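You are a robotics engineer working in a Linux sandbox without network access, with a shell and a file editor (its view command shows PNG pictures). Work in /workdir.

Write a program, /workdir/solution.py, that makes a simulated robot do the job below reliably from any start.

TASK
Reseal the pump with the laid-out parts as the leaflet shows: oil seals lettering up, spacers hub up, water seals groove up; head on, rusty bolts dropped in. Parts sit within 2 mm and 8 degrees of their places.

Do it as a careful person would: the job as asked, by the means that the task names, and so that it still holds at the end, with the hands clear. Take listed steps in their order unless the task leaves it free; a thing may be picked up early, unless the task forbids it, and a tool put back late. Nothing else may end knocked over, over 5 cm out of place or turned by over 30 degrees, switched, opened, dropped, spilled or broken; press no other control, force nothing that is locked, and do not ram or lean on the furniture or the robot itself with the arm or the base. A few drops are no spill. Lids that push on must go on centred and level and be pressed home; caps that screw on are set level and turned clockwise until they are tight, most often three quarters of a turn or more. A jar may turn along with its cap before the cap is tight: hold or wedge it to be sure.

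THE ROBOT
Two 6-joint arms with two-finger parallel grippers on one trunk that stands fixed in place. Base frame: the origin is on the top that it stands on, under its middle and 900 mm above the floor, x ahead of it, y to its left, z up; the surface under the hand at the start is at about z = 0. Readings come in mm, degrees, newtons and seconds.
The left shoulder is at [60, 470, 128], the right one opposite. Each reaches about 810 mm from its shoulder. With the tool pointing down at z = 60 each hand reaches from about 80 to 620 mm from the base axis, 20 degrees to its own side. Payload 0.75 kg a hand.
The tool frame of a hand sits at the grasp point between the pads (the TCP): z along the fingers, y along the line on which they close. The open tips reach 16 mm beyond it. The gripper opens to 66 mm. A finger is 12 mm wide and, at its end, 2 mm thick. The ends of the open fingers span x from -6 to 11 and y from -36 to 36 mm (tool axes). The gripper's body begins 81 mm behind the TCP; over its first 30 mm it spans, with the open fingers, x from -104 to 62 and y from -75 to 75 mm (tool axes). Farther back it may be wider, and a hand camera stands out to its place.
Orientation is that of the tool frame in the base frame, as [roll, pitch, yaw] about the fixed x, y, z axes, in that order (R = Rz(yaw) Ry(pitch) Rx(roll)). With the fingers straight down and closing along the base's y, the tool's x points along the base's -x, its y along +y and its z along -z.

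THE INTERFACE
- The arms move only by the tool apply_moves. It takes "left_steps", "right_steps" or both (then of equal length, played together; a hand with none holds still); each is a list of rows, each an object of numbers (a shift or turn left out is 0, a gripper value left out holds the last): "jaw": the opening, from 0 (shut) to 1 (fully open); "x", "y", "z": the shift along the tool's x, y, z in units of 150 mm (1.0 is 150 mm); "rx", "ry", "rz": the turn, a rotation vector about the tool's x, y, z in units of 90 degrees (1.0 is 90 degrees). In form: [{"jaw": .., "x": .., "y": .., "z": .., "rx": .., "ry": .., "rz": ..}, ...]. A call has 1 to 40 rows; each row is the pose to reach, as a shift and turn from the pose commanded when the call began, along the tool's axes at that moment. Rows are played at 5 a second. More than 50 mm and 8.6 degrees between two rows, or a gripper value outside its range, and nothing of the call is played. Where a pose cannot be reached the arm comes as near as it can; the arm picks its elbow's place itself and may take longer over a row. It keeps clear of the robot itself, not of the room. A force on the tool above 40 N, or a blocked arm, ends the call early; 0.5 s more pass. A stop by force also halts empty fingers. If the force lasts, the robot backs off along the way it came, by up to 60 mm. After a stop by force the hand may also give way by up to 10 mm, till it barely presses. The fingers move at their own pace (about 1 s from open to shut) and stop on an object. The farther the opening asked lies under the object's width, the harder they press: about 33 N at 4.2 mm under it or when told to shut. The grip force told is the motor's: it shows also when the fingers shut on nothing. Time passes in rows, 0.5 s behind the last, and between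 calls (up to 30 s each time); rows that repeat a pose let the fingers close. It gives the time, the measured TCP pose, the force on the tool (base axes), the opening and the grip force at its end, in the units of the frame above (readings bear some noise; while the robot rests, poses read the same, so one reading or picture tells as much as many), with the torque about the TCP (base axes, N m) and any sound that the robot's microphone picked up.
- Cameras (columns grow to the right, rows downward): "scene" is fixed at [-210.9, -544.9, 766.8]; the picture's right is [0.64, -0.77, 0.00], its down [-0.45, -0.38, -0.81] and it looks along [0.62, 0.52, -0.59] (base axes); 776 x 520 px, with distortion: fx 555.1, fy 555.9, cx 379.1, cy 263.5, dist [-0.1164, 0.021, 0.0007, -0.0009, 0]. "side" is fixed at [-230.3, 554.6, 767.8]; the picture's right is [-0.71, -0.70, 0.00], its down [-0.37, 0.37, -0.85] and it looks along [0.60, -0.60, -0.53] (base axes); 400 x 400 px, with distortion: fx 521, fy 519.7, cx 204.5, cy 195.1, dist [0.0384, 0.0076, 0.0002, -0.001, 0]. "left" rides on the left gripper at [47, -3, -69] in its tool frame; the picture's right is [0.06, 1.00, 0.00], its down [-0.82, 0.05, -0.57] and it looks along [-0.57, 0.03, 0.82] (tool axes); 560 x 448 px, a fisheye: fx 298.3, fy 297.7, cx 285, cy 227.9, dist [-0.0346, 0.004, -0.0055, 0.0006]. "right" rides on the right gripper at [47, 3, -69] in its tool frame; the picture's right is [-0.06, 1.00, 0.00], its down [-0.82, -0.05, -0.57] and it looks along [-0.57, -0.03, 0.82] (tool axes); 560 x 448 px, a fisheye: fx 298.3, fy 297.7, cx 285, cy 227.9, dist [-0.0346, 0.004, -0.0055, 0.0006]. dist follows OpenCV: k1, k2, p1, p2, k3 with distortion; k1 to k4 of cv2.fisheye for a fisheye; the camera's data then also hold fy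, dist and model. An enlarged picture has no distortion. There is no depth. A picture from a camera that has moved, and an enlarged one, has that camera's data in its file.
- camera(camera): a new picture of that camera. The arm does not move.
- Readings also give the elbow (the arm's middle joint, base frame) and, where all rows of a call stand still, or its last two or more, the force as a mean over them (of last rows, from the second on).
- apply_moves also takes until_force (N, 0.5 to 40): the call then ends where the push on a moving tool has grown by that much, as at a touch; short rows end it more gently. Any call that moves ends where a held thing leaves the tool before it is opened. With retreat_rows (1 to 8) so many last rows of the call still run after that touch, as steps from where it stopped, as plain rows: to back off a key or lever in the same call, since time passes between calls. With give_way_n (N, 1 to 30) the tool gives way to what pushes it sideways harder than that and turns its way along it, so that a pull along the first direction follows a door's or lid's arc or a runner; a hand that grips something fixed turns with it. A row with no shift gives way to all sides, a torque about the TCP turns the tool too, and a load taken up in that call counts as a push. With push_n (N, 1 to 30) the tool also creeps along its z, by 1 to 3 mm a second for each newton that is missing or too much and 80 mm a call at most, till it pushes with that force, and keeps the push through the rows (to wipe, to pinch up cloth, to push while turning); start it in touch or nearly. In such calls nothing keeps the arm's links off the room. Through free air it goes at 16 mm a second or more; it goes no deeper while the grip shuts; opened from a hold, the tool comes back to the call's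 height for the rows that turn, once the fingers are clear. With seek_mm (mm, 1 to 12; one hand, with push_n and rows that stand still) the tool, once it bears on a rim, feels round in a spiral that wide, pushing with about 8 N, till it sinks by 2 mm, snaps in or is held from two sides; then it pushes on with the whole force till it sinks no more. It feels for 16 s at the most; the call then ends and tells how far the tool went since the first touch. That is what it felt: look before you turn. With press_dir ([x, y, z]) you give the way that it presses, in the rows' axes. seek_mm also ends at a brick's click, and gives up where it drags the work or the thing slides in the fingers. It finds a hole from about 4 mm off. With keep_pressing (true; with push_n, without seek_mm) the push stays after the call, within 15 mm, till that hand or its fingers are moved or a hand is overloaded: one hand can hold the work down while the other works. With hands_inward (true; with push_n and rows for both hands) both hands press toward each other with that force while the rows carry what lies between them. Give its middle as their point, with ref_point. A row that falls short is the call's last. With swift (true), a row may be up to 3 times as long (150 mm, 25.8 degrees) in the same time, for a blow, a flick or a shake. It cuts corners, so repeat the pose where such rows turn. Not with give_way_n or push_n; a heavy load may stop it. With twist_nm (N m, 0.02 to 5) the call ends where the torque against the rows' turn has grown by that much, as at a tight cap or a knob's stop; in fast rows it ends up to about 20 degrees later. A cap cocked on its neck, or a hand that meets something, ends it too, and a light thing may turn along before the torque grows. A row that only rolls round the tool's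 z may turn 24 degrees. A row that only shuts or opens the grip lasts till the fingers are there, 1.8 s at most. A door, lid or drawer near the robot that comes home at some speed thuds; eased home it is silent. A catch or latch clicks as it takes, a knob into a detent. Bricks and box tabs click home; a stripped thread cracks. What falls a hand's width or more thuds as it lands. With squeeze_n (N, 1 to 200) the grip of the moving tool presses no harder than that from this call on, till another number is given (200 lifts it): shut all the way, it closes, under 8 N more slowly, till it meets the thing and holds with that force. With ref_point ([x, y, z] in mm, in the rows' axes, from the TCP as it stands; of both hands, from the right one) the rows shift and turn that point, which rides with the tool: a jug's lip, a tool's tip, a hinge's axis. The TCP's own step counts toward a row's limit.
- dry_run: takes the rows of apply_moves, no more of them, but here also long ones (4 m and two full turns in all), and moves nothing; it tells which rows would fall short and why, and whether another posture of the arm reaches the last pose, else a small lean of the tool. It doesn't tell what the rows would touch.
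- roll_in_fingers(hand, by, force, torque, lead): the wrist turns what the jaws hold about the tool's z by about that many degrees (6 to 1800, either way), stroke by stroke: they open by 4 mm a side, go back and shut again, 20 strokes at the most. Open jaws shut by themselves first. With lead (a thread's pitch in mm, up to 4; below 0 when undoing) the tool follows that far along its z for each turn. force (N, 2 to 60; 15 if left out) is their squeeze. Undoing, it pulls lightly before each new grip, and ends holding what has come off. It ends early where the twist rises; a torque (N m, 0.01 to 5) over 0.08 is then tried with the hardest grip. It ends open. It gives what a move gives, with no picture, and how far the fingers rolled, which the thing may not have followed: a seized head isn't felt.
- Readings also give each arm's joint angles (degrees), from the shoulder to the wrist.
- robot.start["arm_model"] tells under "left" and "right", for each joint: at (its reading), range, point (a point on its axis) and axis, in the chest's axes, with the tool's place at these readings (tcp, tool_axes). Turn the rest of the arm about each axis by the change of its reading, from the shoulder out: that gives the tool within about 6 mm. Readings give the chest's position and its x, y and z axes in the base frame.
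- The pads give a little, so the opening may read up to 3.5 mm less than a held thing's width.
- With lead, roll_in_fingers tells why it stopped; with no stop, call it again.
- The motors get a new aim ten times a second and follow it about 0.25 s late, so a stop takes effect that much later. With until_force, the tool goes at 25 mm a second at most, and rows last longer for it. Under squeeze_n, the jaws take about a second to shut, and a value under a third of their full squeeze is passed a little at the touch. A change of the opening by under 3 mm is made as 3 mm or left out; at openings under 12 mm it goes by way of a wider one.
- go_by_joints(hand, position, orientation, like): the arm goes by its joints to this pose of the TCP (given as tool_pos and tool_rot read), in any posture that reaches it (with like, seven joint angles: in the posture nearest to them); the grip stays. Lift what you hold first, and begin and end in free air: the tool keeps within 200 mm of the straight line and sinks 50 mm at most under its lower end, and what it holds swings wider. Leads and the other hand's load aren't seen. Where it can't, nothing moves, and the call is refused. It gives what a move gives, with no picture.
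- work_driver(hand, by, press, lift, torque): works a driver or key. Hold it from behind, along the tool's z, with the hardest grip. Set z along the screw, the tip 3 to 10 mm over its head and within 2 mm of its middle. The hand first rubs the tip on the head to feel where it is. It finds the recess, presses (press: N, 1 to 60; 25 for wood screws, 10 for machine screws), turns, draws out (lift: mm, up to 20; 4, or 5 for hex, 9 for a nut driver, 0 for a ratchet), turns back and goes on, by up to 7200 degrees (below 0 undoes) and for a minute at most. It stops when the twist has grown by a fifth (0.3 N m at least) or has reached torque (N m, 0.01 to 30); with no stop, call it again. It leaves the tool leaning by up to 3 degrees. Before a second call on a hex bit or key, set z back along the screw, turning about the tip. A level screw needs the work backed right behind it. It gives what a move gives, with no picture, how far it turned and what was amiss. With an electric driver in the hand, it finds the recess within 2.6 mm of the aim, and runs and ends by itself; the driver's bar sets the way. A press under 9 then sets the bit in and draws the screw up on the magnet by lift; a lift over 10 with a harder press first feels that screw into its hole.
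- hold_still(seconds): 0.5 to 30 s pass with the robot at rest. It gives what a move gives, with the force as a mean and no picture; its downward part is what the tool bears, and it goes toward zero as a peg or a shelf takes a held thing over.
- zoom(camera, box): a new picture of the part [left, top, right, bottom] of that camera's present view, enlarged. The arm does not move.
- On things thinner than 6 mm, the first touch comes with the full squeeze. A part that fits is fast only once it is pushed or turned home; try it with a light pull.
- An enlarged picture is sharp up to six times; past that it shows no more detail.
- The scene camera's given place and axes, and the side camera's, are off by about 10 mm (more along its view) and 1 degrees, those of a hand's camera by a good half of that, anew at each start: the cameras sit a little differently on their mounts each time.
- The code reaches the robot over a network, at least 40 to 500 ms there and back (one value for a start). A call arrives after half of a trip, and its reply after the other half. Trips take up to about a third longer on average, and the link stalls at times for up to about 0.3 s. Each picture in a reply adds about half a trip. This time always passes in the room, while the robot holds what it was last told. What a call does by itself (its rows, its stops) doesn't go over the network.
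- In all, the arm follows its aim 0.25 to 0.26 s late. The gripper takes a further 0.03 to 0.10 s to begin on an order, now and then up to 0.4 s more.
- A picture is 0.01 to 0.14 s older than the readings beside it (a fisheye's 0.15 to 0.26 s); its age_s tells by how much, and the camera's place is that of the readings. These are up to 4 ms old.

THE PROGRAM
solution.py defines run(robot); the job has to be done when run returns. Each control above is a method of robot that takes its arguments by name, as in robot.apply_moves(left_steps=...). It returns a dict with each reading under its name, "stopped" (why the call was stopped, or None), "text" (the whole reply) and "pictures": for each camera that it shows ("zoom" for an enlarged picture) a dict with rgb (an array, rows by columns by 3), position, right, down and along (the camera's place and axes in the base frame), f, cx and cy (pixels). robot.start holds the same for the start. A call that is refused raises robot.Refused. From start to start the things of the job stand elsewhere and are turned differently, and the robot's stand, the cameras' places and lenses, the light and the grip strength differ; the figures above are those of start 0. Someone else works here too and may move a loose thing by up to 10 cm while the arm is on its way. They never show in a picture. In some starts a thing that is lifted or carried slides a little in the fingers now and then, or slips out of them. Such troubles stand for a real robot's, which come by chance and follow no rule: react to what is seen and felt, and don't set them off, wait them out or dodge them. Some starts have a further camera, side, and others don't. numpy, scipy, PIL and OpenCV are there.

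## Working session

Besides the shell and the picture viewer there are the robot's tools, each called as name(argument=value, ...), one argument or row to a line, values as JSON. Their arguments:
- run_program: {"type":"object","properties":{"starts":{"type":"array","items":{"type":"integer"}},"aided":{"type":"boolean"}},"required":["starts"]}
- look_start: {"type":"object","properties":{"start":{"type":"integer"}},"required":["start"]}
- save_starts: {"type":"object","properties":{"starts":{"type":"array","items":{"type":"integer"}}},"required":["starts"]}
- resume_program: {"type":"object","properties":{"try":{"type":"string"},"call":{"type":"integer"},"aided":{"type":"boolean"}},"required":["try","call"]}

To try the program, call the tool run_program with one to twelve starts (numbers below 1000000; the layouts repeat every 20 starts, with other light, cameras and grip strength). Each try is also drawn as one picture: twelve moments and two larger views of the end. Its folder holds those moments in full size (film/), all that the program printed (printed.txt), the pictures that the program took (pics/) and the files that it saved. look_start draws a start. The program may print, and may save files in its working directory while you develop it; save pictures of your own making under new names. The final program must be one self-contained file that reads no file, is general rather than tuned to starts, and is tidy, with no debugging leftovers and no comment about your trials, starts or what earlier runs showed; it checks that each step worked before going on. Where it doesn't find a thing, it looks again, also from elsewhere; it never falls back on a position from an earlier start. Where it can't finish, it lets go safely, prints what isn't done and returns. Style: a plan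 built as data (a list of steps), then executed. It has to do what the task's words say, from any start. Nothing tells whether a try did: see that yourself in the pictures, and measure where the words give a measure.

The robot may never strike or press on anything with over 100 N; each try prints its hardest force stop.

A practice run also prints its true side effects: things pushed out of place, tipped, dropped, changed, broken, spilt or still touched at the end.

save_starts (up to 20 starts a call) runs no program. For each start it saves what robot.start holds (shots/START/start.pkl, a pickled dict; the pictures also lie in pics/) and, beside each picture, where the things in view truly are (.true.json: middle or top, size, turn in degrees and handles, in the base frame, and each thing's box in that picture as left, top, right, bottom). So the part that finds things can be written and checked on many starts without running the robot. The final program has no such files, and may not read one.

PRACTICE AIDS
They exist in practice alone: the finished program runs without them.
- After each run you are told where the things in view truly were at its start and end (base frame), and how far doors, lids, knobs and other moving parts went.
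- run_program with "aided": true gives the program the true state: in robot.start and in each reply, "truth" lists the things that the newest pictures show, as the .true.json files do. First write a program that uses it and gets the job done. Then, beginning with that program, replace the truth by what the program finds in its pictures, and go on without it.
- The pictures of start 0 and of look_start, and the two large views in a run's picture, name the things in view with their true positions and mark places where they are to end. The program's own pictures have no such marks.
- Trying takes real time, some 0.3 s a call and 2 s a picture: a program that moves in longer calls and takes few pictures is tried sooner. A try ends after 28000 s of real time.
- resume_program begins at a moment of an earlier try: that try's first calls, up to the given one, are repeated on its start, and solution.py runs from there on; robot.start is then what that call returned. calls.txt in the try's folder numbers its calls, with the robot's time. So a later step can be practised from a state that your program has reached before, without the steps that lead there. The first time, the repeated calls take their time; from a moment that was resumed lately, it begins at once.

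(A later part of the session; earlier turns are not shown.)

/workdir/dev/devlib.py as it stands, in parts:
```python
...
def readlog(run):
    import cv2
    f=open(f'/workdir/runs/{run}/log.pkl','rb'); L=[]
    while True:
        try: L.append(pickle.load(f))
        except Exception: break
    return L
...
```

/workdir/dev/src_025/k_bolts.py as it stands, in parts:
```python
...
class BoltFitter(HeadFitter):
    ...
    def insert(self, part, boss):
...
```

run_program(
  starts=[1,3,4,6,16,17],
)

```text
start 1: the program ran to its end; ended at 1974 s after 1087 calls; force stops 0; side effects: none; picture: runs/026_start1/film.png
truly, at the start (base frame, mm): oil seal middle [324.0, -214.0, 2.0], turned -2.0 degrees; oil seal middle [276.0, -209.0, 2.0], turned 106.0 degrees; oil seal middle [318.0, -80.0, 4.0], turned 34.0 degrees; clean brass spacer middle [543.0, -61.0, 4.0], turned -45.0 degrees; clean brass spacer middle [452.0, 40.0, 4.0], turned 134.0 degrees; scuffed brass spacer middle [463.0, -279.0, 4.0], turned 82.0 degrees; water seal middle [217.0, 67.0, 3.0], turned -147.0 degrees; water seal middle [390.0, -218.0, 3.0], turned 125.0 degrees; water seal middle [365.0, 61.0, 3.0], turned -22.0 degrees; brass pump head middle [561.0, 75.0, 24.0], turned 42.0 degrees; rusty bolt middle [475.0, -30.0, 4.0], turned 13.0 degrees; rusty bolt middle [322.0, 21.0, 4.0], turned -4.0 degrees; rusty bolt middle [285.0, -20.0, 4.0], turned -172.0 degrees; rusty bolt middle [227.0, 15.0, 4.0], turned -86.0 degrees; rusty bolt middle [319.0, -133.0, 4.0], turned -80.0 degrees; right pump plunger middle [390.0, 180.0, 84.0], slid to -3.5 (shut -4.0, open 4.0)
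truly, at the end (base frame, mm): oil seal middle [390.0, 240.0, 84.0], turned 61.0 degrees; oil seal middle [390.0, 210.0, 84.0], turned -149.0 degrees; oil seal middle [390.0, 180.0, 84.0], turned 110.0 degrees; clean brass spacer middle [305.0, 128.0, 4.0], turned 95.0 degrees; clean brass spacer middle [390.0, 210.0, 91.0], turned 113.0 degrees; scuffed brass spacer middle [390.0, 179.0, 91.0], turned -175.0 degrees; water seal middle [390.0, 240.0, 90.0], turned -31.0 degrees; water seal middle [257.0, 176.0, 3.0], turned -98.0 degrees; water seal middle [437.0, 20.0, 3.0], turned -50.0 degrees; brass pump head middle [561.0, 75.0, 24.0], turned 42.0 degrees; rusty bolt middle [475.0, -30.0, 4.0], turned 13.0 degrees; rusty bolt middle [322.0, 21.0, 4.0], turned -4.0 degrees; rusty bolt middle [285.0, -20.0, 4.0], turned -172.0 degrees; rusty bolt middle [227.0, 15.0, 4.0], turned -86.0 degrees; rusty bolt middle [319.0, -133.0, 4.0], turned -80.0 degrees; hex key middle [280.0, 85.0, 3.0], turned -10.0 degrees
truly, parts that move: right pump plunger slides from -4 (shut) to 4 (open) mm: -3.5 at the start, -3.5 to -3.1 on the way, -3.3 at the end; torn carton flap turns from 0 (shut) to 120 (open) degrees: -0 at the start, -0 to -0 on the way, -0 at the end; middle pump plunger slides from -4 (shut) to 4 (open) mm: 3.5 at the start, 0.7 to 3.5 on the way, 1.4 at the end; left pump plunger slides from -4 (shut) to 4 (open) mm: -0 at the start, -0.1 to 4.2 on the way, 4.2 at the end; pump hand wheel turns from 0 (shut) to 360 (open) degrees: 0 at the start, 0 to 0 on the way, 0 at the end

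start 3: the program crashed; ended at 1493 s after 701 calls; force stops 0; side effects: none; picture: runs/026_start3/film.png
truly, at the start (base frame, mm): oil seal middle [325.0, -45.0, 3.0], turned 65.0 degrees; oil seal middle [214.0, 89.0, 2.0], turned -62.0 degrees; oil seal middle [220.0, -160.0, 2.0], turned 7.0 degrees; clean brass spacer middle [456.0, -284.0, 4.0], turned -76.0 degrees; clean brass spacer middle [538.0, -102.0, 4.0], turned 89.0 degrees; scuffed brass spacer middle [292.0, -221.0, 4.0], turned -155.0 degrees; water seal middle [464.0, -224.0, 3.0], turned 48.0 degrees; water seal middle [287.0, -157.0, 3.0], turned -109.0 degrees; water seal middle [377.0, 61.0, 3.0], turned 144.0 degrees; brass pump head middle [482.0, 50.0, 24.0], turned 30.0 degrees; rusty bolt middle [410.0, -44.0, 4.0], turned 8.0 degrees; rusty bolt middle [374.0, 16.0, 4.0], turned -17.0 degrees; rusty bolt middle [281.0, -3.0, 4.0], turned 165.0 degrees; rusty bolt middle [219.0, 20.0, 4.0], turned -90.0 degrees; rusty bolt middle [211.0, -37.0, 4.0], turned -93.0 degrees; right pump plunger middle [390.0, 180.0, 84.0], slid to -3.5 (shut -4.0, open 4.0)
truly, at the end (base frame, mm): oil seal middle [384.0, 227.0, 92.0], turned 22.0 degrees; oil seal middle [390.0, 180.0, 84.0], turned -81.0 degrees; oil seal middle [390.0, 210.0, 84.0], turned 115.0 degrees; clean brass spacer middle [390.0, 208.0, 108.0], turned 65.0 degrees; clean brass spacer middle [388.0, 211.0, 97.0], turned -88.0 degrees; scuffed brass spacer middle [390.0, 180.0, 91.0], turned -45.0 degrees; water seal middle [464.0, -224.0, 3.0], turned 48.0 degrees; water seal middle [287.0, -157.0, 3.0], turned -109.0 degrees; water seal middle [377.0, 61.0, 3.0], turned 144.0 degrees; brass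 pump head middle [482.0, 50.0, 24.0], turned 30.0 degrees; rusty bolt middle [410.0, -44.0, 4.0], turned 8.0 degrees; rusty bolt middle [374.0, 16.0, 4.0], turned -17.0 degrees; rusty bolt middle [281.0, -3.0, 4.0], turned 165.0 degrees; rusty bolt middle [219.0, 20.0, 4.0], turned -90.0 degrees; rusty bolt middle [211.0, -37.0, 4.0], turned -93.0 degrees; back-up washer middle [335.0, -82.0, 2.0], turned -56.0 degrees
truly, parts that move: right pump plunger slides from -4 (shut) to 4 (open) mm: -3.5 at the start, -3.6 to -3.5 on the way, -3.6 at the end; pump hand wheel turns from 0 (shut) to 360 (open) degrees: 0 at the start, 0 to 0 on the way, 0 at the end; torn carton flap turns from 0 (shut) to 120 (open) degrees: -0 at the start, -0 to -0 on the way, -0 at the end; left pump plunger slides from -4 (shut) to 4 (open) mm: -0 at the start, -0 to -0 on the way, -0 at the end; middle pump plunger slides from -4 (shut) to 4 (open) mm: 3.5 at the start, -4.2 to 4.2 on the way, -4.2 at the end
Traceback (most recent call last):
  File "solution.py", line 63, in run
    for i in range(3): retrying(w,w.fit_ring,SPACERS[i],i)
                       ~~~~~~~~^^^^^^^^^^^^^^^^^^^^^^^^^^^
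  File "solution.py", line 12, in retrying
    try: return f(nearest(w,kind),*a)
                ~^^^^^^^^^^^^^^^^^^^^
  File "/tmp/sol_42459981.py", line 1742, in fit_ring
    self.fetch(part)
    ~~~~~~~~~~^^^^^^
  File "/tmp/sol_42459981.py", line 1670, in fetch
    raise Failed("no hand can take the %s" % part.kind)
sol.Failed: no hand can take the clean spacer

start 4: the program ran to its end; ended at 841 s after 439 calls; force stops 0; side effects: none; picture: runs/026_start4/film.png
truly, at the start (base frame, mm): oil seal middle [503.0, 139.0, 2.0], turned -124.0 degrees; oil seal middle [526.0, -23.0, 2.0], turned -17.0 degrees; oil seal middle [306.0, -132.0, 2.0], turned 90.0 degrees; clean brass spacer middle [410.0, -167.0, 4.0], turned 95.0 degrees; clean brass spacer middle [458.0, 103.0, 4.0], turned 89.0 degrees; scuffed brass spacer middle [300.0, 70.0, 4.0], turned -90.0 degrees; water seal middle [235.0, -158.0, 3.0], turned -61.0 degrees; water seal middle [344.0, 131.0, 3.0], turned -89.0 degrees; water seal middle [267.0, -81.0, 4.0], turned -110.0 degrees; brass pump head middle [490.0, 40.0, 24.0], turned 0.0 degrees; rusty bolt middle [443.0, -18.0, 4.0], turned -9.0 degrees; rusty bolt middle [385.0, 88.0, 4.0], turned 13.0 degrees; rusty bolt middle [275.0, 31.0, 4.0], turned -175.0 degrees; rusty bolt middle [219.0, 59.0, 4.0], turned -100.0 degrees; rusty bolt middle [227.0, -28.0, 4.0], turned -90.0 degrees; torn carton flap middle [364.0, -76.0, 7.0], turned to -0.0 degrees (shut 0.0, open 120.0)
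truly, at the end (base frame, mm): oil seal middle [390.0, 230.0, 84.0], turned -132.0 degrees; oil seal middle [390.0, 290.0, 84.0], turned 142.0 degrees; oil seal middle [390.0, 260.0, 84.0], turned -168.0 degrees; clean brass spacer middle [390.0, 290.0, 91.0], turned -135.0 degrees; clean brass spacer middle [390.0, 260.0, 91.0], turned 129.0 degrees; scuffed brass spacer middle [390.0, 230.0, 91.0], turned -22.0 degrees; water seal middle [390.0, 217.0, 92.0], turned 17.0 degrees; water seal middle [403.0, 233.0, 92.0], turned -136.0 degrees; water seal middle [377.0, 266.0, 92.0], turned -71.0 degrees; brass pump head middle [490.0, 40.0, 24.0], turned 0.0 degrees; rusty bolt middle [443.0, -18.0, 4.0], turned -9.0 degrees; rusty bolt middle [385.0, 88.0, 4.0], turned 13.0 degrees; rusty bolt middle [275.0, 31.0, 4.0], turned -175.0 degrees; rusty bolt middle [219.0, 59.0, 4.0], turned -100.0 degrees; rusty bolt middle [227.0, -28.0, 4.0], turned -90.0 degrees; middle pump plunger middle [390.0, 260.0, 90.0], slid to 2.8 (shut -4.0, open 4.0)
truly, parts that move: torn carton flap turns from 0 (shut) to 120 (open) degrees: -0 at the start, -0 to -0 on the way, -0 at the end; left pump plunger slides from -4 (shut) to 4 (open) mm: -0 at the start, -0.7 to -0 on the way, -0.6 at the end; middle pump plunger slides from -4 (shut) to 4 (open) mm: 3.5 at the start, 2.7 to 3.5 on the way, 2.8 at the end; right pump plunger slides from -4 (shut) to 4 (open) mm: -3.5 at the start, -4.2 to -3.5 on the way, -4.2 at the end

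start 6: the program ran to its end; ended at 2498 s after 1073 calls; force stops 0; side effects: none; picture: runs/026_start6/film.png
truly, at the start (base frame, mm): oil seal middle [379.0, 84.0, 2.0], turned 142.0 degrees; oil seal middle [223.0, 1.0, 4.0], turned -49.0 degrees; oil seal middle [298.0, -168.0, 2.0], turned 160.0 degrees; clean brass spacer middle [267.0, 96.0, 4.0], turned 45.0 degrees; clean brass spacer middle [223.0, -142.0, 4.0], turned 71.0 degrees; scuffed brass spacer middle [413.0, 28.0, 4.0], turned -52.0 degrees; water seal middle [226.0, -46.0, 3.0], turned 171.0 degrees; water seal middle [461.0, 64.0, 3.0], turned 39.0 degrees; water seal middle [239.0, -292.0, 3.0], turned 13.0 degrees; brass pump head middle [548.0, 14.0, 24.0], turned -80.0 degrees; rusty bolt middle [452.0, -62.0, 4.0], turned 20.0 degrees; rusty bolt middle [434.0, -11.0, 4.0], turned -2.0 degrees; rusty bolt middle [386.0, -72.0, 4.0], turned 168.0 degrees; rusty bolt middle [300.0, 7.0, 4.0], turned -90.0 degrees; rusty bolt middle [340.0, -141.0, 4.0], turned -86.0 degrees; middle pump plunger middle [390.0, 210.0, 91.0], slid to 3.5 (shut -4.0, open 4.0)
truly, at the end (base frame, mm): oil seal middle [332.0, -91.0, 5.0], turned 172.0 degrees; oil seal middle [389.0, 157.0, 84.0], turned 83.0 degrees; oil seal middle [375.0, 198.0, 86.0], turned 153.0 degrees; clean brass spacer middle [390.0, 210.0, 89.0], turned 72.0 degrees; clean brass spacer middle [390.0, 240.0, 86.0], turned 170.0 degrees; scuffed brass spacer middle [395.0, 186.0, 95.0], turned -65.0 degrees; water seal middle [390.0, 210.0, 105.0], turned -142.0 degrees; water seal middle [387.0, 172.0, 96.0], turned -45.0 degrees; water seal middle [239.0, -292.0, 3.0], turned 13.0 degrees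; brass pump head middle [548.0, 14.0, 24.0], turned -80.0 degrees; rusty bolt middle [452.0, -62.0, 4.0], turned 20.0 degrees; rusty bolt middle [434.0, -11.0, 4.0], turned -2.0 degrees; rusty bolt middle [386.0, -72.0, 4.0], turned 168.0 degrees; rusty bolt middle [300.0, 7.0, 4.0], turned -90.0 degrees; rusty bolt middle [339.0, -141.0, 4.0], turned -14.0 degrees; back-up washer middle [331.0, -82.0, 3.0], turned -58.0 degrees
truly, parts that move: middle pump plunger slides from -4 (shut) to 4 (open) mm: 3.5 at the start, 3.4 to 4.2 on the way, 4.2 at the end; torn carton flap turns from 0 (shut) to 120 (open) degrees: -0 at the start, -1.5 to -0 on the way, -1.5 at the end; right pump plunger slides from -4 (shut) to 4 (open) mm: -3.5 at the start, -4.2 to -3.5 on the way, -4.2 at the end; left pump plunger slides from -4 (shut) to 4 (open) mm: -0 at the start, -0 to -0 on the way, -0 at the end; pump hand wheel turns from 0 (shut) to 360 (open) degrees: 0 at the start, 0 to 0 on the way, 0 at the end

start 16: the program crashed; ended at 829 s after 422 calls; force stops 0; side effects: brass spacer is still touched; picture: runs/026_start16/film.png
truly, at the start (base frame, mm): oil seal middle [437.0, -51.0, 2.0], turned -37.0 degrees; oil seal middle [513.0, 76.0, 2.0], turned -78.0 degrees; oil seal middle [217.0, -161.0, 2.0], turned -88.0 degrees; clean brass spacer middle [424.0, 70.0, 4.0], turned 20.0 degrees; clean brass spacer middle [342.0, -73.0, 6.0], turned 33.0 degrees; scuffed brass spacer middle [333.0, -248.0, 4.0], turned -93.0 degrees; water seal middle [474.0, 89.0, 3.0], turned -177.0 degrees; water seal middle [268.0, -159.0, 3.0], turned -65.0 degrees; water seal middle [369.0, 80.0, 3.0], turned -98.0 degrees; brass pump head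 middle [567.0, -40.0, 24.0], turned 170.0 degrees; rusty bolt middle [435.0, -15.0, 4.0], turned 1.0 degrees; rusty bolt middle [368.0, 11.0, 4.0], turned 4.0 degrees; rusty bolt middle [305.0, 19.0, 4.0], turned -178.0 degrees; rusty bolt middle [240.0, 20.0, 4.0], turned -75.0 degrees; rusty bolt middle [221.0, -52.0, 4.0], turned -94.0 degrees; middle pump plunger middle [390.0, 210.0, 91.0], slid to 3.5 (shut -4.0, open 4.0)
truly, at the end (base frame, mm): oil seal middle [390.0, 210.0, 84.0], turned 31.0 degrees; oil seal middle [390.0, 180.0, 84.0], turned -105.0 degrees; oil seal middle [390.0, 240.0, 84.0], turned 14.0 degrees; clean brass spacer middle [390.0, 210.0, 91.0], turned 23.0 degrees; clean brass spacer middle [391.0, 210.0, 118.0], turned 9.0 degrees; scuffed brass spacer middle [390.0, 180.0, 91.0], turned 8.0 degrees; water seal middle [474.0, 89.0, 3.0], turned -177.0 degrees; water seal middle [268.0, -159.0, 3.0], turned -65.0 degrees; water seal middle [369.0, 80.0, 3.0], turned -98.0 degrees; brass pump head middle [567.0, -40.0, 24.0], turned 170.0 degrees; rusty bolt middle [435.0, -15.0, 4.0], turned 1.0 degrees; rusty bolt middle [368.0, 11.0, 4.0], turned 4.0 degrees; rusty bolt middle [305.0, 19.0, 4.0], turned -178.0 degrees; rusty bolt middle [240.0, 20.0, 4.0], turned -75.0 degrees; rusty bolt middle [221.0, -52.0, 4.0], turned -94.0 degrees; middle pump plunger middle [390.0, 210.0, 88.0], slid to 0.7 (shut -4.0, open 4.0)
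truly, parts that move: middle pump plunger slides from -4 (shut) to 4 (open) mm: 3.5 at the start, 0.7 to 3.5 on the way, 0.7 at the end; torn carton flap turns from 0 (shut) to 120 (open) degrees: -0 at the start, -0 to -0 on the way, -0 at the end; left pump plunger slides from -4 (shut) to 4 (open) mm: -0 at the start, -0 to -0 on the way, 0 at the end; right pump plunger slides from -4 (shut) to 4 (open) mm: -3.5 at the start, -3.5 to -3.5 on the way, -3.5 at the end; pump hand wheel turns from 0 (shut) to 360 (open) degrees: 0 at the start, 0 to 0 on the way, 0 at the end
Traceback (most recent call last):
  File "solution.py", line 63, in run
    for i in range(3): retrying(w,w.fit_ring,SPACERS[i],i)
                       ~~~~~~~~^^^^^^^^^^^^^^^^^^^^^^^^^^^
  File "solution.py", line 12, in retrying
    try: return f(nearest(w,kind),*a)
                ~^^^^^^^^^^^^^^^^^^^^
  File "/tmp/sol_31398544.py", line 1752, in fit_ring
    raise Failed("the %s does not go onto its plunger" % part.kind)
sol.Failed: the clean spacer does not go onto its plunger

start 17: the program ran to its end; ended at 1278 s after 746 calls; force stops 0; side effects: none; picture: runs/026_start17/film.png
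truly, at the start (base frame, mm): oil seal middle [301.0, -231.0, 2.0], turned 148.0 degrees; oil seal middle [387.0, -24.0, 2.0], turned 88.0 degrees; oil seal middle [274.0, 46.0, 2.0], turned 36.0 degrees; clean brass spacer middle [211.0, -69.0, 4.0], turned 137.0 degrees; clean brass spacer middle [343.0, 125.0, 4.0], turned 59.0 degrees; scuffed brass spacer middle [400.0, 106.0, 4.0], turned 43.0 degrees; water seal middle [253.0, 141.0, 3.0], turned 6.0 degrees; water seal middle [476.0, -164.0, 3.0], turned 79.0 degrees; water seal middle [418.0, 42.0, 3.0], turned -161.0 degrees; brass pump head middle [564.0, 78.0, 24.0], turned 115.0 degrees; rusty bolt middle [467.0, 31.0, 4.0], turned -23.0 degrees; rusty bolt middle [348.0, 63.0, 4.0], turned 4.0 degrees; rusty bolt middle [283.0, 83.0, 4.0], turned 172.0 degrees; rusty bolt middle [225.0, 68.0, 4.0], turned -102.0 degrees; rusty bolt middle [229.0, 10.0, 4.0], turned -80.0 degrees; right pump plunger middle [390.0, 230.0, 84.0], slid to -3.5 (shut -4.0, open 4.0)
truly, at the end (base frame, mm): oil seal middle [390.0, 290.0, 84.0], turned -99.0 degrees; oil seal middle [390.0, 260.0, 84.0], turned 73.0 degrees; oil seal middle [390.0, 230.0, 84.0], turned 128.0 degrees; clean brass spacer middle [390.0, 290.0, 91.0], turned 116.0 degrees; clean brass spacer middle [391.0, 260.0, 91.0], turned 4.0 degrees; scuffed brass spacer middle [390.0, 230.0, 91.0], turned 83.0 degrees; water seal middle [376.0, 281.0, 91.0], turned -87.0 degrees; water seal middle [382.0, 313.0, 85.0], turned 157.0 degrees; water seal middle [374.0, 255.0, 91.0], turned -123.0 degrees; brass pump head middle [564.0, 78.0, 24.0], turned 115.0 degrees; rusty bolt middle [467.0, 31.0, 4.0], turned -23.0 degrees; rusty bolt middle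 [348.0, 63.0, 4.0], turned 4.0 degrees; rusty bolt middle [283.0, 83.0, 4.0], turned 172.0 degrees; rusty bolt middle [225.0, 68.0, 4.0], turned -102.0 degrees; rusty bolt middle [229.0, 10.0, 4.0], turned -80.0 degrees; left pump plunger middle [390.0, 290.0, 91.0], slid to 4.0 (shut -4.0, open 4.0)
truly, parts that move: right pump plunger slides from -4 (shut) to 4 (open) mm: -3.5 at the start, -3.6 to -2.8 on the way, -2.9 at the end; left pump plunger slides from -4 (shut) to 4 (open) mm: -0 at the start, -0.5 to 4.2 on the way, 4 at the end; torn carton flap turns from 0 (shut) to 120 (open) degrees: -0 at the start, -0 to -0 on the way, -0 at the end; middle pump plunger slides from -4 (shut) to 4 (open) mm: 3.5 at the start, 1.2 to 4.2 on the way, 1.6 at the end
```

```bash
cd /workdir; for k in 1 3 4 6 16 17; do echo "== $k"; grep -E "TRIAL|RESULT (oil|spacer|lost)" runs/026_start$k/out.txt | cut -c1-130 | sed 's/RESULT //; s/TRIAL //' | head -60; done
```

```text
== 1
[95] oil seal 0 [-0.45  0.28 -0.06] tilt 2.11 94 0.70
[124] oil seal 1 [-0.23  0.28 -0.03] tilt 4.98 96 0.80
[154] oil seal 2 [-0.15 -0.37 -0.72] tilt 1.99 -92 0.89
[184] spacer 0 [-0.47  0.    0.2 ] tilt 0.32 -84 0.84
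[201] spacer 1 [0.42 0.86 0.6 ] tilt 0.37 -150 0.81
[224] lost it slipped out of the fingers
[270] lost the clean spacer is not where it lay
[316] lost the clean spacer is not where it lay
[388] side 1 OK   [-0.4  0.2 -0.4] tilt 0 to -175 depth 7.6 jaw 20.7 end [ 0.03 -1.13 -2.19]
[420] early 2 HANG [-0.6 -0.1  2.5] tilt 6 to -10 depth 5.4 jaw 20.1 end [ 0.67 -0.8  -0.86]
[429]   nudge 1.50 HANG [-1.8  1.4  2.4] tilt 34 to 63
[437]   nudge 0 HANG [-1.9  1.4  2.2] tilt 34 to 64
[446]   nudge -1.50 HANG [-2.   1.5  2.3] tilt 34 to 64
[456]   takeoff failed
[464]   takeoff failed
[476]   takeoff failed
[478] lost take off
[503] lay 0 OK   [-0.4 -0.4 -0.3] tilt 0 to -153 depth 3.1 jaw 20.4 end [-1.16 -0.51 -0.53]
[528] lost the water seal is not in the fingers
[568] side 2 OK   [-0.4  0.7 -1.1] tilt 4 to 139 depth 5.9 jaw 20.7 end [-0.1  -0.95 -2.17]
[598] early 0 OK   [-0.1 -0.1 -0.4] tilt 0 to -133 depth 2.9 jaw 19.8 end [-0.01 -0.26 -1.39]
[639] lay 1 HANG [-0.8  0.2  7. ] tilt 31 to 141 depth 8.6 jaw 19.8 end [-0.55 -0.51 -1.13]
[648]   nudge 0 HANG [-0.2  0.2  7.2] tilt 20 to 132
[657]   nudge -1.50 HANG [-0.3  0.7  5.6] tilt 10 to 140
[666]   nudge 1.50 HANG [-0.3  0.3  3. ] tilt 5 to -29
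[699] fb 2 HANG [-0.3  0.1  6.3] tilt 17 to 16 depth 8.7 jaw 20.7 end [ 0.52  0.32 -0.66]
[707]   nudge 0 HANG [-0.4  0.3  6.3] tilt 14 to 31
[716]   nudge -1.50 HANG [-0.4  0.4  6.6] tilt 15 to 32
[724]   nudge 1.50 OK   [-0.4  0.7 -2.4] tilt 2 to -99
[759] side 0 HANG [1.5 1.4 1.3] tilt 15 to 54 depth 3.1 jaw 20.1 end [ 0.69 -0.67 -2.3 ]
[769]   nudge -1.50 OK   [-0.3  0.  -0.5] tilt 1 to -127
[801] early 1 HANG [-0.3 -0.1  3.1] tilt 6 to -12 depth 6.4 jaw 19.5 end [ 0.06 -0.72 -1.77]
[809]   nudge -1.50 OK   [-0.6  0.6  0.1] tilt 1 to -116
[842] lay 2 HANG [ 0.3 -0.2  7. ] tilt 23 to 67 depth 7.9 jaw 19.8 end [-0.08  0.05 -1.82]
[851]   nudge -1.50 HANG [ 0.3 -0.   7. ] tilt 25 to 68
[860]   nudge 1.50 HANG [0.2 1.  7.2] tilt 11 to 45
[869]   nudge 0 HANG [-0.2  0.6  7.8] tilt 8 to 47
[900] fb 0 HANG [ 0.7 -0.7 -0.6] tilt 8 to 63 depth 3.1 jaw 20.7 end [ 0.62  1.27 -1.85]
[909]   nudge -1.50 OK   [-0.6 -0.2  0. ] tilt 0 to -95
[940] side 1 HANG [-0.1 -0.1  4.4] tilt 15 to 19 depth 5.6 jaw 20.7 end [ 0.64 -1.   -2.57]
[948]   nudge 1.50 OK   [-0.1  0.3  0.8] tilt 2 to 145
[981] early 2 HANG [-0.5  0.8  6.5] tilt 7 to -29 depth 8.6 jaw 18.6 end [ 0.26 -1.33 -2.22]
[991]   nudge 1.50 OK   [-0.5  0.4 -2.4] tilt 4 to 56
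[1024] lay 0 OK   [-0.1  0.1 -0.5] tilt 0 to 44 depth 1.0 jaw 20.1 end [-0.31 -0.82 -0.91]
[1041] pickfail 20.50 21.00 the water seal is not in the fingers
[1060] fb 1 HANG [-0.4 -0.2  5.2] tilt 14 to 13 depth 7.2 jaw 20.4 end [ 0.55  0.1  -0.53]
[1068]   nudge 1.50 HANG [-0.2  0.1  4.8] tilt 8 to -2
[1077]   nudge 0 OK   [-0.7 -0.1  0.3] tilt 1 to -133
== 3
[79] oil seal 0 [-0.27  0.54 -0.77] tilt 3.97 89 0.69
[96] oil seal 1 [ 0.39  2.69 17.86] tilt 17.18 111 0.69
[120] oil seal 1 [ 1.11  1.21 16.52] tilt 26.35 112 0.74
[136] oil seal 1 [-0.32 -3.17  9.22] tilt 27.76 -41 0.59
[164] oil seal 1 [-0.71 -0.06 13.92] tilt 2.50 -38 0.22
[164] lost the oil seal is not on its plunger
[240] oil seal 1 [-0.66 -0.87  3.38] tilt 5.45 -86 0.87
[260] oil seal 1 [-0.3  -0.82  1.99] tilt 4.05 -91 0.94
[278] oil seal 1 [-0.08 -0.26 19.46] tilt 0.81 85 0.58
[297] oil seal 1 [-0.89 -0.86  2.08] tilt 1.45 -74 0.53
[317] oil seal 1 [-0.36 -0.42  0.45] tilt 5.98 -79 0.97
[317] lost min() iterable argument is empty
[364] lost min() iterable argument is empty
[407] lost min() iterable argument is empty
[486] spacer 0 [-0.62  0.12 -0.41] tilt 0.37 -2 0.77
[515] spacer 1 [-0.21  1.47 13.97] tilt 27.02 95 0.57
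[527] lost the clean spacer is not in the fingers
[608] spacer 1 [-0.19 -2.92  7.01] tilt 27.03 -67 0.37
[608] lost the clean spacer is not on its plunger
[655] lost min() iterable argument is empty
== 4
[80] oil seal 0 [-0.    0.51 -0.64] tilt 3.86 87 0.75
[114] oil seal 1 [-0.31 -0.28 -1.07] tilt 3.26 90 0.74
[145] oil seal 2 [-0.04 -0.08 -1.33] tilt 2.92 -84 0.92
[164] spacer 0 [0.38 0.5  0.08] tilt 0.22 40 0.85
[181] spacer 1 [ 0.18  0.16 -0.05] tilt 0.20 38 0.83
[217] spacer 2 [ 0.1  -0.16 -0.35] tilt 0.58 -17 0.85
[234] fb 1 HANG [ 0.1 -0.4  5.8] tilt 13 to -91 depth 6.9 jaw 20.6 end [ 0.02 -0.33 -0.85]
[245]   nudge 1.50 OK   [ 0.  -0.  -0.7] tilt 0 to 84
[279] side 2 HANG [-0.2  0.7  2.9] tilt 8 to -25 depth 4.0 jaw 20.6 end [ 0.1  -1.57 -2.83]
[290]   nudge 1.50 HANG [-0.1  0.8  2.4] tilt 5 to -114
[298]   nudge 0 OK   [-0.5  0.5 -1. ] tilt 0 to 71
[327] early 0 HANG [2.8 1.8 0.6] tilt 16 to 43 depth 1.9 jaw 20.0 end [ 0.33 -0.46 -1.62]
[335] lost the water seal is not on its plunger
[362] lost the water seal is not on its plunger
[385] pickfail 20.50 20.90 the water seal is not in the fingers
[403] fb 2 OK   [ 0.1  0.1 -0.8] tilt 0 to 92 depth 3.8 jaw 20.3 end [ 0.16  0.1  -1.55]
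[437] lost the water seal is not on its plunger
== 6
[82] oil seal 0 [-0.44 -0.12 10.77] tilt 1.23 -59 0.33
[82] lost the oil seal is not on its plunger
[157] oil seal 0 [-0.05  1.27 11.34] tilt 45.99 89 0.88
[193] oil seal 0 [0.75 0.88 5.54] tilt 3.67 132 0.69
[202] lost the oil seal is not in the fingers
[283] oil seal 0 [ 0.26  0.87 10.67] tilt 2.96 105 0.75
[303] oil seal 0 [-0.38  0.02 11.17] tilt 1.88 40 0.36
[303] lost the oil seal is not on its plunger
[352] lost min() iterable argument is empty
[404] lost min() iterable argument is empty
[450] lost min() iterable argument is empty
[496] lost min() iterable argument is empty
[542] lost min() iterable argument is empty
[585] lost min() iterable argument is empty
[655] spacer 0 [2.06 3.41 4.71] tilt 33.07 40 0.40
[655] lost the scuffed spacer is not on its plunger
[702] lost min() iterable argument is empty
[745] lost min() iterable argument is empty
[813] spacer 1 [-0.11  0.43 -1.99] tilt 2.63 32 0.46
[846] spacer 2 [-0.77 -0.7  -2.15] tilt 0.94 -66 0.33
[846] lost the clean spacer is not on its plunger
[893] lost min() iterable argument is empty
[936] lost min() iterable argument is empty
[1008] early 1 HANG [ 0.5 -0.5  6.1] tilt 19 to 91 depth 8.6 jaw 20.1 end [ 0.31  0.29 -0.05]
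[1017]   nudge 1.50 OK   [ 0.   0.1 -0.8] tilt 1 to 67
[1031] pickfail 20.00 36.50 the water seal is not where it lay
[1033] pickfail 19.70 36.50 the water seal is not where it lay
[1035] pickfail 19.40 36.50 the water seal is not where it lay
[1035] lost pick
[1063] lost the water seal is not on its plunger
[1067] pickfail 20.00 36.50 the water seal is not where it lay
[1069] pickfail 19.70 36.50 the water seal is not where it lay
[1071] pickfail 19.40 36.50 the water seal is not where it lay
[1071] lost pick
== 16
[71] lost the oil seal is not in the fingers
[132] oil seal 0 [ 0.68  0.15 -1.4 ] tilt 2.10 -85 0.87
[168] oil seal 1 [ 0.27 -0.47 -1.23] tilt 2.49 -87 0.92
[198] oil seal 2 [ 0.26 -0.36 -1.23] tilt 2.39 -89 0.94
[229] spacer 0 [-0.01 -0.22 -0.33] tilt 0.11 128 0.87
[250] spacer 1 [ 0.37  2.54 13.32] tilt 19.39 112 0.53
[265] spacer 1 [ 0.48  0.3  13.9 ] tilt 26.34 62 0.82
[271] lost the clean spacer is not in the fingers
[332] spacer 1 [0.21 0.41 8.08] tilt 0.12 5 0.86
[350] spacer 1 [0.03 0.45 7.89] tilt 0.52 -17 0.86
[365] spacer 1 [ 0.19 -0.16  8.28] tilt 0.29 -25 0.85
[380] spacer 1 [0.37 0.47 8.22] tilt 0.10 -13 0.85
[394] spacer 1 [0.39 0.43 7.77] tilt 0.25 -16 0.84
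[415] spacer 1 [ 0.25 -0.47  7.9 ] tilt 0.11 -27 0.89
== 17
[78] oil seal 0 [-0.19 -0.82 10.27] tilt 6.18 -120 1.00
[98] oil seal 0 [-0.24 -0.45 -1.31] tilt 3.34 -83 0.89
[115] oil seal 1 [ 0.11 -0.26 -1.49] tilt 3.04 -80 0.89
[152] oil seal 2 [-0.09 -0.33 12.98] tilt 5.88 -74 0.93
[168] oil seal 2 [-0.16 -0.75 -1.47] tilt 2.64 -79 0.88
[187] spacer 0 [ 0.42 -0.   -0.25] tilt 0.54 -23 0.85
[208] spacer 1 [-0.08  0.25 -0.57] tilt 0.18 -12 0.82
[225] spacer 2 [-0.29 -0.02 -0.34] tilt 0.36 -12 0.86
[249] side 1 HANG [-0.7 -0.2  6.2] tilt 11 to 33 depth 7.9 jaw 20.6 end [-0.34 -1.52 -2.25]
[257]   nudge 1.50 HANG [-0.2  0.1  3.8] tilt 4 to -153
[269]   nudge 0 HANG [-0.5  0.4  1.8] tilt 3 to 5
[277]   nudge -1.50 OK   [-0.4 -0.3 -1. ] tilt 0 to 78
[308] early 2 HANG [-1.1  0.1  6.6] tilt 8 to 29 depth 8.1 jaw 20.5 end [-0.21 -0.5  -1.7 ]
[316]   nudge 1.50 HANG [-0.8  0.6  6.6] tilt 7 to -71
[325]   nudge 0 HANG [-0.6  1.   6.5] tilt 6 to -57
[335]   nudge -1.50 HANG [-0.5  0.6  3.1] tilt 4 to -72
[376] lay 0 HANG [0.  0.3 1.1] tilt 9 to -2 depth 2.6 jaw 20.2 end [-0.82 -0.93 -1.31]
[384]   nudge 1.50 OK   [-0.  -0.2 -0.9] tilt 0 to 49
[419] fb 1 HANG [-1.   2.9  6.5] tilt 39 to 97 depth 9.7 jaw 19.1 end [ 0.45  0.48 -2.2 ]
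[428]   nudge 1.50 HANG [-1.1  3.7  5.9] tilt 19 to 93
[436]   nudge 0 HANG [-0.7  3.9  5.8] tilt 19 to 93
[446] lost the water seal is not on its plunger
[468] side 2 HANG [1.3 1.8 6.5] tilt 48 to 65 depth 8.3 jaw 19.0 end [ 0.62  0.1  -2.46]
[501] early 0 OK   [-0.9  0.2 -1.1] tilt 0 to 15 depth 1.9 jaw 20.0 end [ 0.13 -0.76 -1.73]
[532] lost the water seal is not on its plunger
[568] fb 2 HANG [-0.4  0.1  6.1] tilt 6 to 26 depth 9.1 jaw 21.1 end [-0.04  1.15 -2.07]
[579]   nudge 0 HANG [-0.8  0.4  5.7] tilt 6 to 19
[587]   nudge -1.50 HANG [-0.1 -0.4  5.3] tilt 6 to 19
[597]   nudge 1.50 HANG [-0.4 -0.   6.2] tilt 6 to 84
[638] side 0 HANG [0.7 0.9 1.2] tilt 15 to 59 depth 2.7 jaw 20.6 end [ 0.88 -0.02 -2.75]
[646]   nudge -1.50 OK   [-0.4 -0.  -1. ] tilt 0 to 29
[679] early 1 HANG [ 0.1 -1.5  3.3] tilt 33 to 100 depth 5.4 jaw 19.3 end [-0.93 -0.8   0.14]
[689]   nudge -1.50 HANG [ 0.2 -0.8  4.4] tilt 43 to 107
[712] pickfail 20.00 20.20 the water seal is not in the fingers
[733] lay 2 HANG [-2.   3.5  6.2] tilt 23 to 90 depth 8.2 jaw 18.7 end [-0.78 -0.04 -2.69]
[744] lost the water seal is not on its plunger
```

```bash
cd /workdir; cat > /tmp/t.py <<'EOF'
import sys; sys.path.insert(0,'/workdir/dev')
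from devlib import *
for k in (1,3,4,6,16,17):
    run='026_start%d'%k; L=readlog(run); A=[];b=[]; t0=0
    for n,kw,r in L[1:]:
        t=r.get('time',t0); A.append([n=='apply_moves',n=='zoom',n=='camera',t-t0]); b.append(r['real']); t0=t
    A=np.array(A,float); b=np.array(b)
    st=os.stat(f'/workdir/runs/{run}/out.txt').st_mtime
    print(k,len(b),'real',b.sum().round(),A.sum(0),np.linalg.lstsq(A,b,rcond=None)[0],time.strftime('%H:%M',time.gmtime(os.stat(f'/workdir/runs/{run}/solution.py').st_mtime)),time.strftime('%H:%M',time.gmtime(st)))
    r=[r for n,kw,r in L if n=='apply_moves'][5]; print('  pics in move reply',list(r.get('pictures',{})))
    for a in range(0,len(b),200): print('   ',a,[np.round(np.mean(b[a:a+200][A[a:a+200,j]>0]),2) for j in (0,1)],end='')
    print()
EOF
python /tmp/t.py
```

```text
1 1087 real 4037.0 [ 773.  230.   80. 1974.] [0.58 2.02 2.54 1.48] 09:52 11:01
  pics in move reply []
    0 [np.float64(5.34), np.float64(2.42)]    200 [np.float64(5.03), np.float64(2.13)]    400 [np.float64(3.65), np.float64(1.91)]    600 [np.float64(3.89), np.float64(2.04)]    800 [np.float64(3.83), np.float64(1.79)]    1000 [np.float64(4.84), np.float64(2.02)]
3 701 real 2966.0 [ 456.    82.   160.  1492.7] [0.68 2.49 2.42 1.38] 09:51 10:42
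  pics in move reply []
    0 [np.float64(4.9), np.float64(2.63)]    200 [np.float64(5.05), np.float64(2.57)]    400 [np.float64(5.35), np.float64(2.28)]    600 [np.float64(5.88), np.float64(2.17)]
4 439 real 1762.0 [316.  101.   20.  841.2] [0.69 2.36 3.33 1.47] 09:52 10:22
  pics in move reply []
    0 [np.float64(5.1), np.float64(2.45)]    200 [np.float64(4.32), np.float64(2.35)]    400 [np.float64(3.73), np.float64(2.0)]
6 1073 real 4870.0 [ 655.    93.   320.  2498.1] [1.05 2.47 2.44 1.27] 09:51 11:15
  pics in move reply []
    0 [np.float64(5.48), np.float64(2.72)]    200 [np.float64(5.63), np.float64(2.47)]    400 [np.float64(6.01), np.float64(2.31)]    600 [np.float64(5.83), np.float64(2.2)]    800 [np.float64(7.02), np.float64(2.43)]    1000 [np.float64(4.66), np.float64(2.33)]
16 422 real 1791.0 [288.   72.   60.  828.9] [1.04 2.39 2.64 1.4 ] 09:51 10:22
  pics in move reply []
    0 [np.float64(5.48), np.float64(2.39)]    200 [np.float64(4.8), np.float64(2.39)]    400 [np.float64(3.99), np.float64(2.44)]
17 746 real 2806.0 [ 543.   181.    20.  1278.1] [0.61 2.17 3.12 1.58] 09:51 10:39
  pics in move reply []
    0 [np.float64(4.7), np.float64(2.34)]    200 [np.float64(4.22), np.float64(2.26)]    400 [np.float64(4.26), np.float64(1.99)]    600 [np.float64(4.08), np.float64(2.13)]
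```

```bash
cd /workdir; for k in 3 6 16; do echo "== $k"; grep -E "pump|plunger|hooked|RESULT|hold" runs/026_start$k/out.txt | cut -c1-125 | head -$([ $k = 16 ] && echo 44 || echo 24); done
```

```text
== 3
[46] pump [385.85 210.02  79.96] -0.08 0.94 [1.00 1.00 1.00 0.54 1.00 1.00]
[48] pump [386.01 210.37  80.53] -0.10 0.87 [1.00 0.76 1.00 0.83 0.80 0.86]
[69] hold oil seal [ 3.14  0.43 15.98] [-0.35  0.43 -0.83] 4.24 0.68 jaw 19.20
[71] hold oil seal [ 3.13  0.41 16.02] [-0.01 -0.02  0.04] 0.44 0.73 jaw 19.20
[71] plunger 0 [  0.2  -30.39  13.82] 0.92
[74] hooked [-0.14 -0.47 -1.35]
[79] RESULT oil seal 0 [-0.27  0.54 -0.77] tilt 3.97 89 0.69
[87] hold oil seal [ 5.59  0.13 17.41] [-0.49  0.13  0.23] 2.88 0.38 jaw 19.50
[89] hold oil seal [ 4.65  0.56 17.01] [-0.94  0.43 -0.39] 8.94 0.59 jaw 19.20
[89] plunger 1 [-0.02 -0.15 21.64] 0.84
[91] hooked [-0.13  0.75 -0.65]
[96] RESULT oil seal 1 [ 0.39  2.69 17.86] tilt 17.18 111 0.69
[107] hold oil seal [ 3.58  0.35 18.  ] [-0.23  0.35  0.45] 3.99 0.40 jaw 19.50
[109] hold oil seal [ 3.56  0.26 18.01] [-0.02 -0.09  0.01] 1.51 0.44 jaw 19.50
[109] plunger 1 [ 0.22 -0.27 19.45] 0.92
[115] hooked [ 0.56  1.61 -1.02]
[120] RESULT oil seal 1 [ 1.11  1.21 16.52] tilt 26.35 112 0.74
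[126] hold oil seal [ 1.99  0.12 16.99] [-0.37  0.12  0.54] 3.03 0.40 jaw 19.20
[128] hold oil seal [ 2.09  0.34 17.15] [0.09 0.22 0.16] 0.75 0.46 jaw 19.20
[128] plunger 1 [ 0.96  0.91 12.24] 0.57
[131] hooked [-0.05 -1.75  0.72]
[136] RESULT oil seal 1 [-0.32 -3.17  9.22] tilt 27.76 -41 0.59
[147] hold oil seal [ 3.07  0.43 14.85] [ 0.48  0.43 -0.95] 9.14 0.32 jaw 19.50
[149] hold oil seal [ 3.11  0.45 14.73] [ 0.04  0.02 -0.12] 1.41 0.47 jaw 19.50
== 6
[46] pump [391.87 203.01  82.7 ] -0.96 0.97 [1.00 1.00 1.00 0.79 1.00 0.99]
[48] pump [391.86 203.46  83.57] -0.94 0.94 [1.00 1.00 1.00 0.90 0.92 0.90]
[71] hold oil seal [ 6.19 -0.03 15.48] [-0.4  -0.03  0.04] 1.78 0.75 jaw 23.60
[73] hold oil seal [ 6.16 -0.07 15.57] [-0.03 -0.04  0.09] 0.52 0.79 jaw 23.60
[73] plunger 0 [  0.39 -30.3   13.65] 0.91
[77] hooked [-0.57 -0.22 -1.19]
[82] RESULT oil seal 0 [-0.44 -0.12 10.77] tilt 1.23 -59 0.33
[82] RESULT lost the oil seal is not on its plunger
[145] hold oil seal [ 3.49  0.5  16.17] [-0.38  0.5  -0.53] 3.32 0.79 jaw 19.40
[147] hold oil seal [ 3.41  0.52 16.26] [-0.08  0.02  0.09] 0.37 0.71 jaw 19.40
[147] plunger 0 [  0.34 -30.56  13.97] 0.95
[152] hooked [0.05 1.51 0.02]
[157] RESULT oil seal 0 [-0.05  1.27 11.34] tilt 45.99 89 0.88
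[168] hold oil seal [ 4.42  0.45 14.38] [ 0.37  0.45 -0.99] 0.34 0.83 jaw 19.40
[179] hold oil seal [ 3.16  0.48 15.73] [-0.07  0.48 -0.73] 3.86 0.78 jaw 19.40
[181] hold oil seal [ 3.07  0.48 15.95] [-0.09 -0.    0.22] 0.15 0.69 jaw 19.40
[181] plunger 0 [  0.39 -30.33  13.55] 0.93
[188] hooked [ 0.66  1.57 -0.31]
[193] RESULT oil seal 0 [0.75 0.88 5.54] tilt 3.67 132 0.69
[200] hold oil seal [ 3.03  0.27 17.76] [-0.12  0.27  0.92] 0.45 0.49 jaw 19.40
[202] hold oil seal [ 2.27  0.08 16.87] [-0.76 -0.19 -0.89] 9.75 0.17 jaw 19.40
[202] RESULT lost the oil seal is not in the fingers
[257] hold oil seal [ 0.78  0.4  15.72] [-0.67  0.4  -0.96] 3.81 0.68 jaw 19.40
[270] hold oil seal [ 2.54  0.5  15.31] [-0.21  0.5  -0.87] 3.32 0.77 jaw 19.40
== 16
[46] pump [386.2  214.14  81.62] 0.84 0.94 [1.00 0.96 1.00 0.54 1.00 1.00]
[48] pump [386.13 214.26  81.74] 0.83 0.95 [1.00 0.96 1.00 0.64 1.00 1.00]
[71] hold oil seal [ 7.24 -0.03 18.79] [ 0.44 -0.03 -0.13] 4.76 0.22 jaw 19.30
[71] RESULT lost the oil seal is not in the fingers
[122] hold oil seal [ 6.43  0.36 20.56] [ 0.03  0.36 -0.56] 2.28 0.31 jaw 19.00
[124] hold oil seal [ 6.41  0.37 20.62] [-0.02  0.01  0.06] 0.39 0.33 jaw 19.00
[124] plunger 0 [ -0.28 -30.77  13.4 ] 0.92
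[127] hooked [ 0.32  0.97 -1.69]
[132] RESULT oil seal 0 [ 0.68  0.15 -1.4 ] tilt 2.10 -85 0.87
[142] hold oil seal [ 3.09  0.55 17.66] [-0.5   0.55 -0.43] 3.46 0.69 jaw 19.10
[155] hold oil seal [ 2.67  0.63 16.63] [ 0.35  0.63 -0.73] 3.63 0.75 jaw 19.40
[157] hold oil seal [ 2.89  0.6  16.21] [ 0.23 -0.03 -0.42] 0.27 0.68 jaw 19.40
[157] plunger 1 [ 0.08 -0.41 20.43] 0.92
[163] hooked [ 0.11 -0.46 -1.26]
[168] RESULT oil seal 1 [ 0.27 -0.47 -1.23] tilt 2.49 -87 0.92
[176] hold oil seal [ 2.36  0.51 15.71] [ 0.07  0.51 -1.24] 3.54 0.75 jaw 19.40
[188] hold oil seal [ 2.38  0.61 16.57] [-0.62  0.61 -0.67] 3.51 0.79 jaw 19.30
[190] hold oil seal [ 2.4   0.64 16.56] [ 0.02  0.02 -0.01] 0.15 0.76 jaw 19.30
[190] plunger 2 [ 0.   29.67 17.18] 0.92
[193] hooked [ 0.18 -0.5  -0.3 ]
[198] RESULT oil seal 2 [ 0.26 -0.36 -1.23] tilt 2.39 -89 0.94
[207] hold scuffed spacer [ 2.89  0.56 20.61] [-0.14  0.56  0.39] 1.05 0.76 jaw 17.80
[219] hold scuffed spacer [ 2.59  0.65 20.01] [-0.1   0.65 -0.43] 0.23 0.80 jaw 17.80
[221] hold scuffed spacer [ 2.69  0.64 19.68] [ 0.1  -0.01 -0.33] 0.42 0.76 jaw 17.80
[221] plunger 0 [ -0.26 -30.33  14.17] 0.96
[224] hooked [ 0.26  0.38 -1.  ]
[229] RESULT spacer 0 [-0.01 -0.22 -0.33] tilt 0.11 128 0.87
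[236] hold clean spacer [ 0.87  0.57 24.55] [-1.91  0.57  0.79] 9.36 0.43 jaw 17.60
[238] hold clean spacer [ 0.88  0.62 24.47] [ 0.01  0.05 -0.08] 0.75 0.53 jaw 17.60
[238] plunger 1 [-0.19 -0.22 20.83] 0.80
[245] hooked [ 0.54  1.67 -1.08]
[250] RESULT spacer 1 [ 0.37  2.54 13.32] tilt 19.39 112 0.53
[255] hold clean spacer [ 1.49  0.61 21.11] [-0.86  0.61  0.24] 4.91 0.32 jaw 22.00
[257] hold clean spacer [ 1.63  0.67 20.8 ] [ 0.13  0.06 -0.3 ] 0.96 0.33 jaw 22.00
[257] plunger 1 [-0.24 -0.43 20.25] 0.71
[260] hooked [-0.19  1.12 -1.2 ]
[265] RESULT spacer 1 [ 0.48  0.3  13.9 ] tilt 26.34 62 0.82
[271] hold clean spacer [ 1.89  0.39 19.96] [ 0.81  0.39 -0.89] 2.20 0.16 jaw 0.70
[271] RESULT lost the clean spacer is not in the fingers
[323] hold clean spacer [ 6.95  0.17 21.19] [-1.53  0.17 -0.51] 6.20 0.85 jaw 17.60
[325] hold clean spacer [ 7.    0.18 21.09] [ 0.05  0.01 -0.1 ] 0.40 0.77 jaw 17.60
[325] plunger 1 [ 0.09 -0.76 19.42] 0.96
[327] hooked [-0.1   0.65 -1.77]
[332] RESULT spacer 1 [0.21 0.41 8.08] tilt 0.12 5 0.86
```

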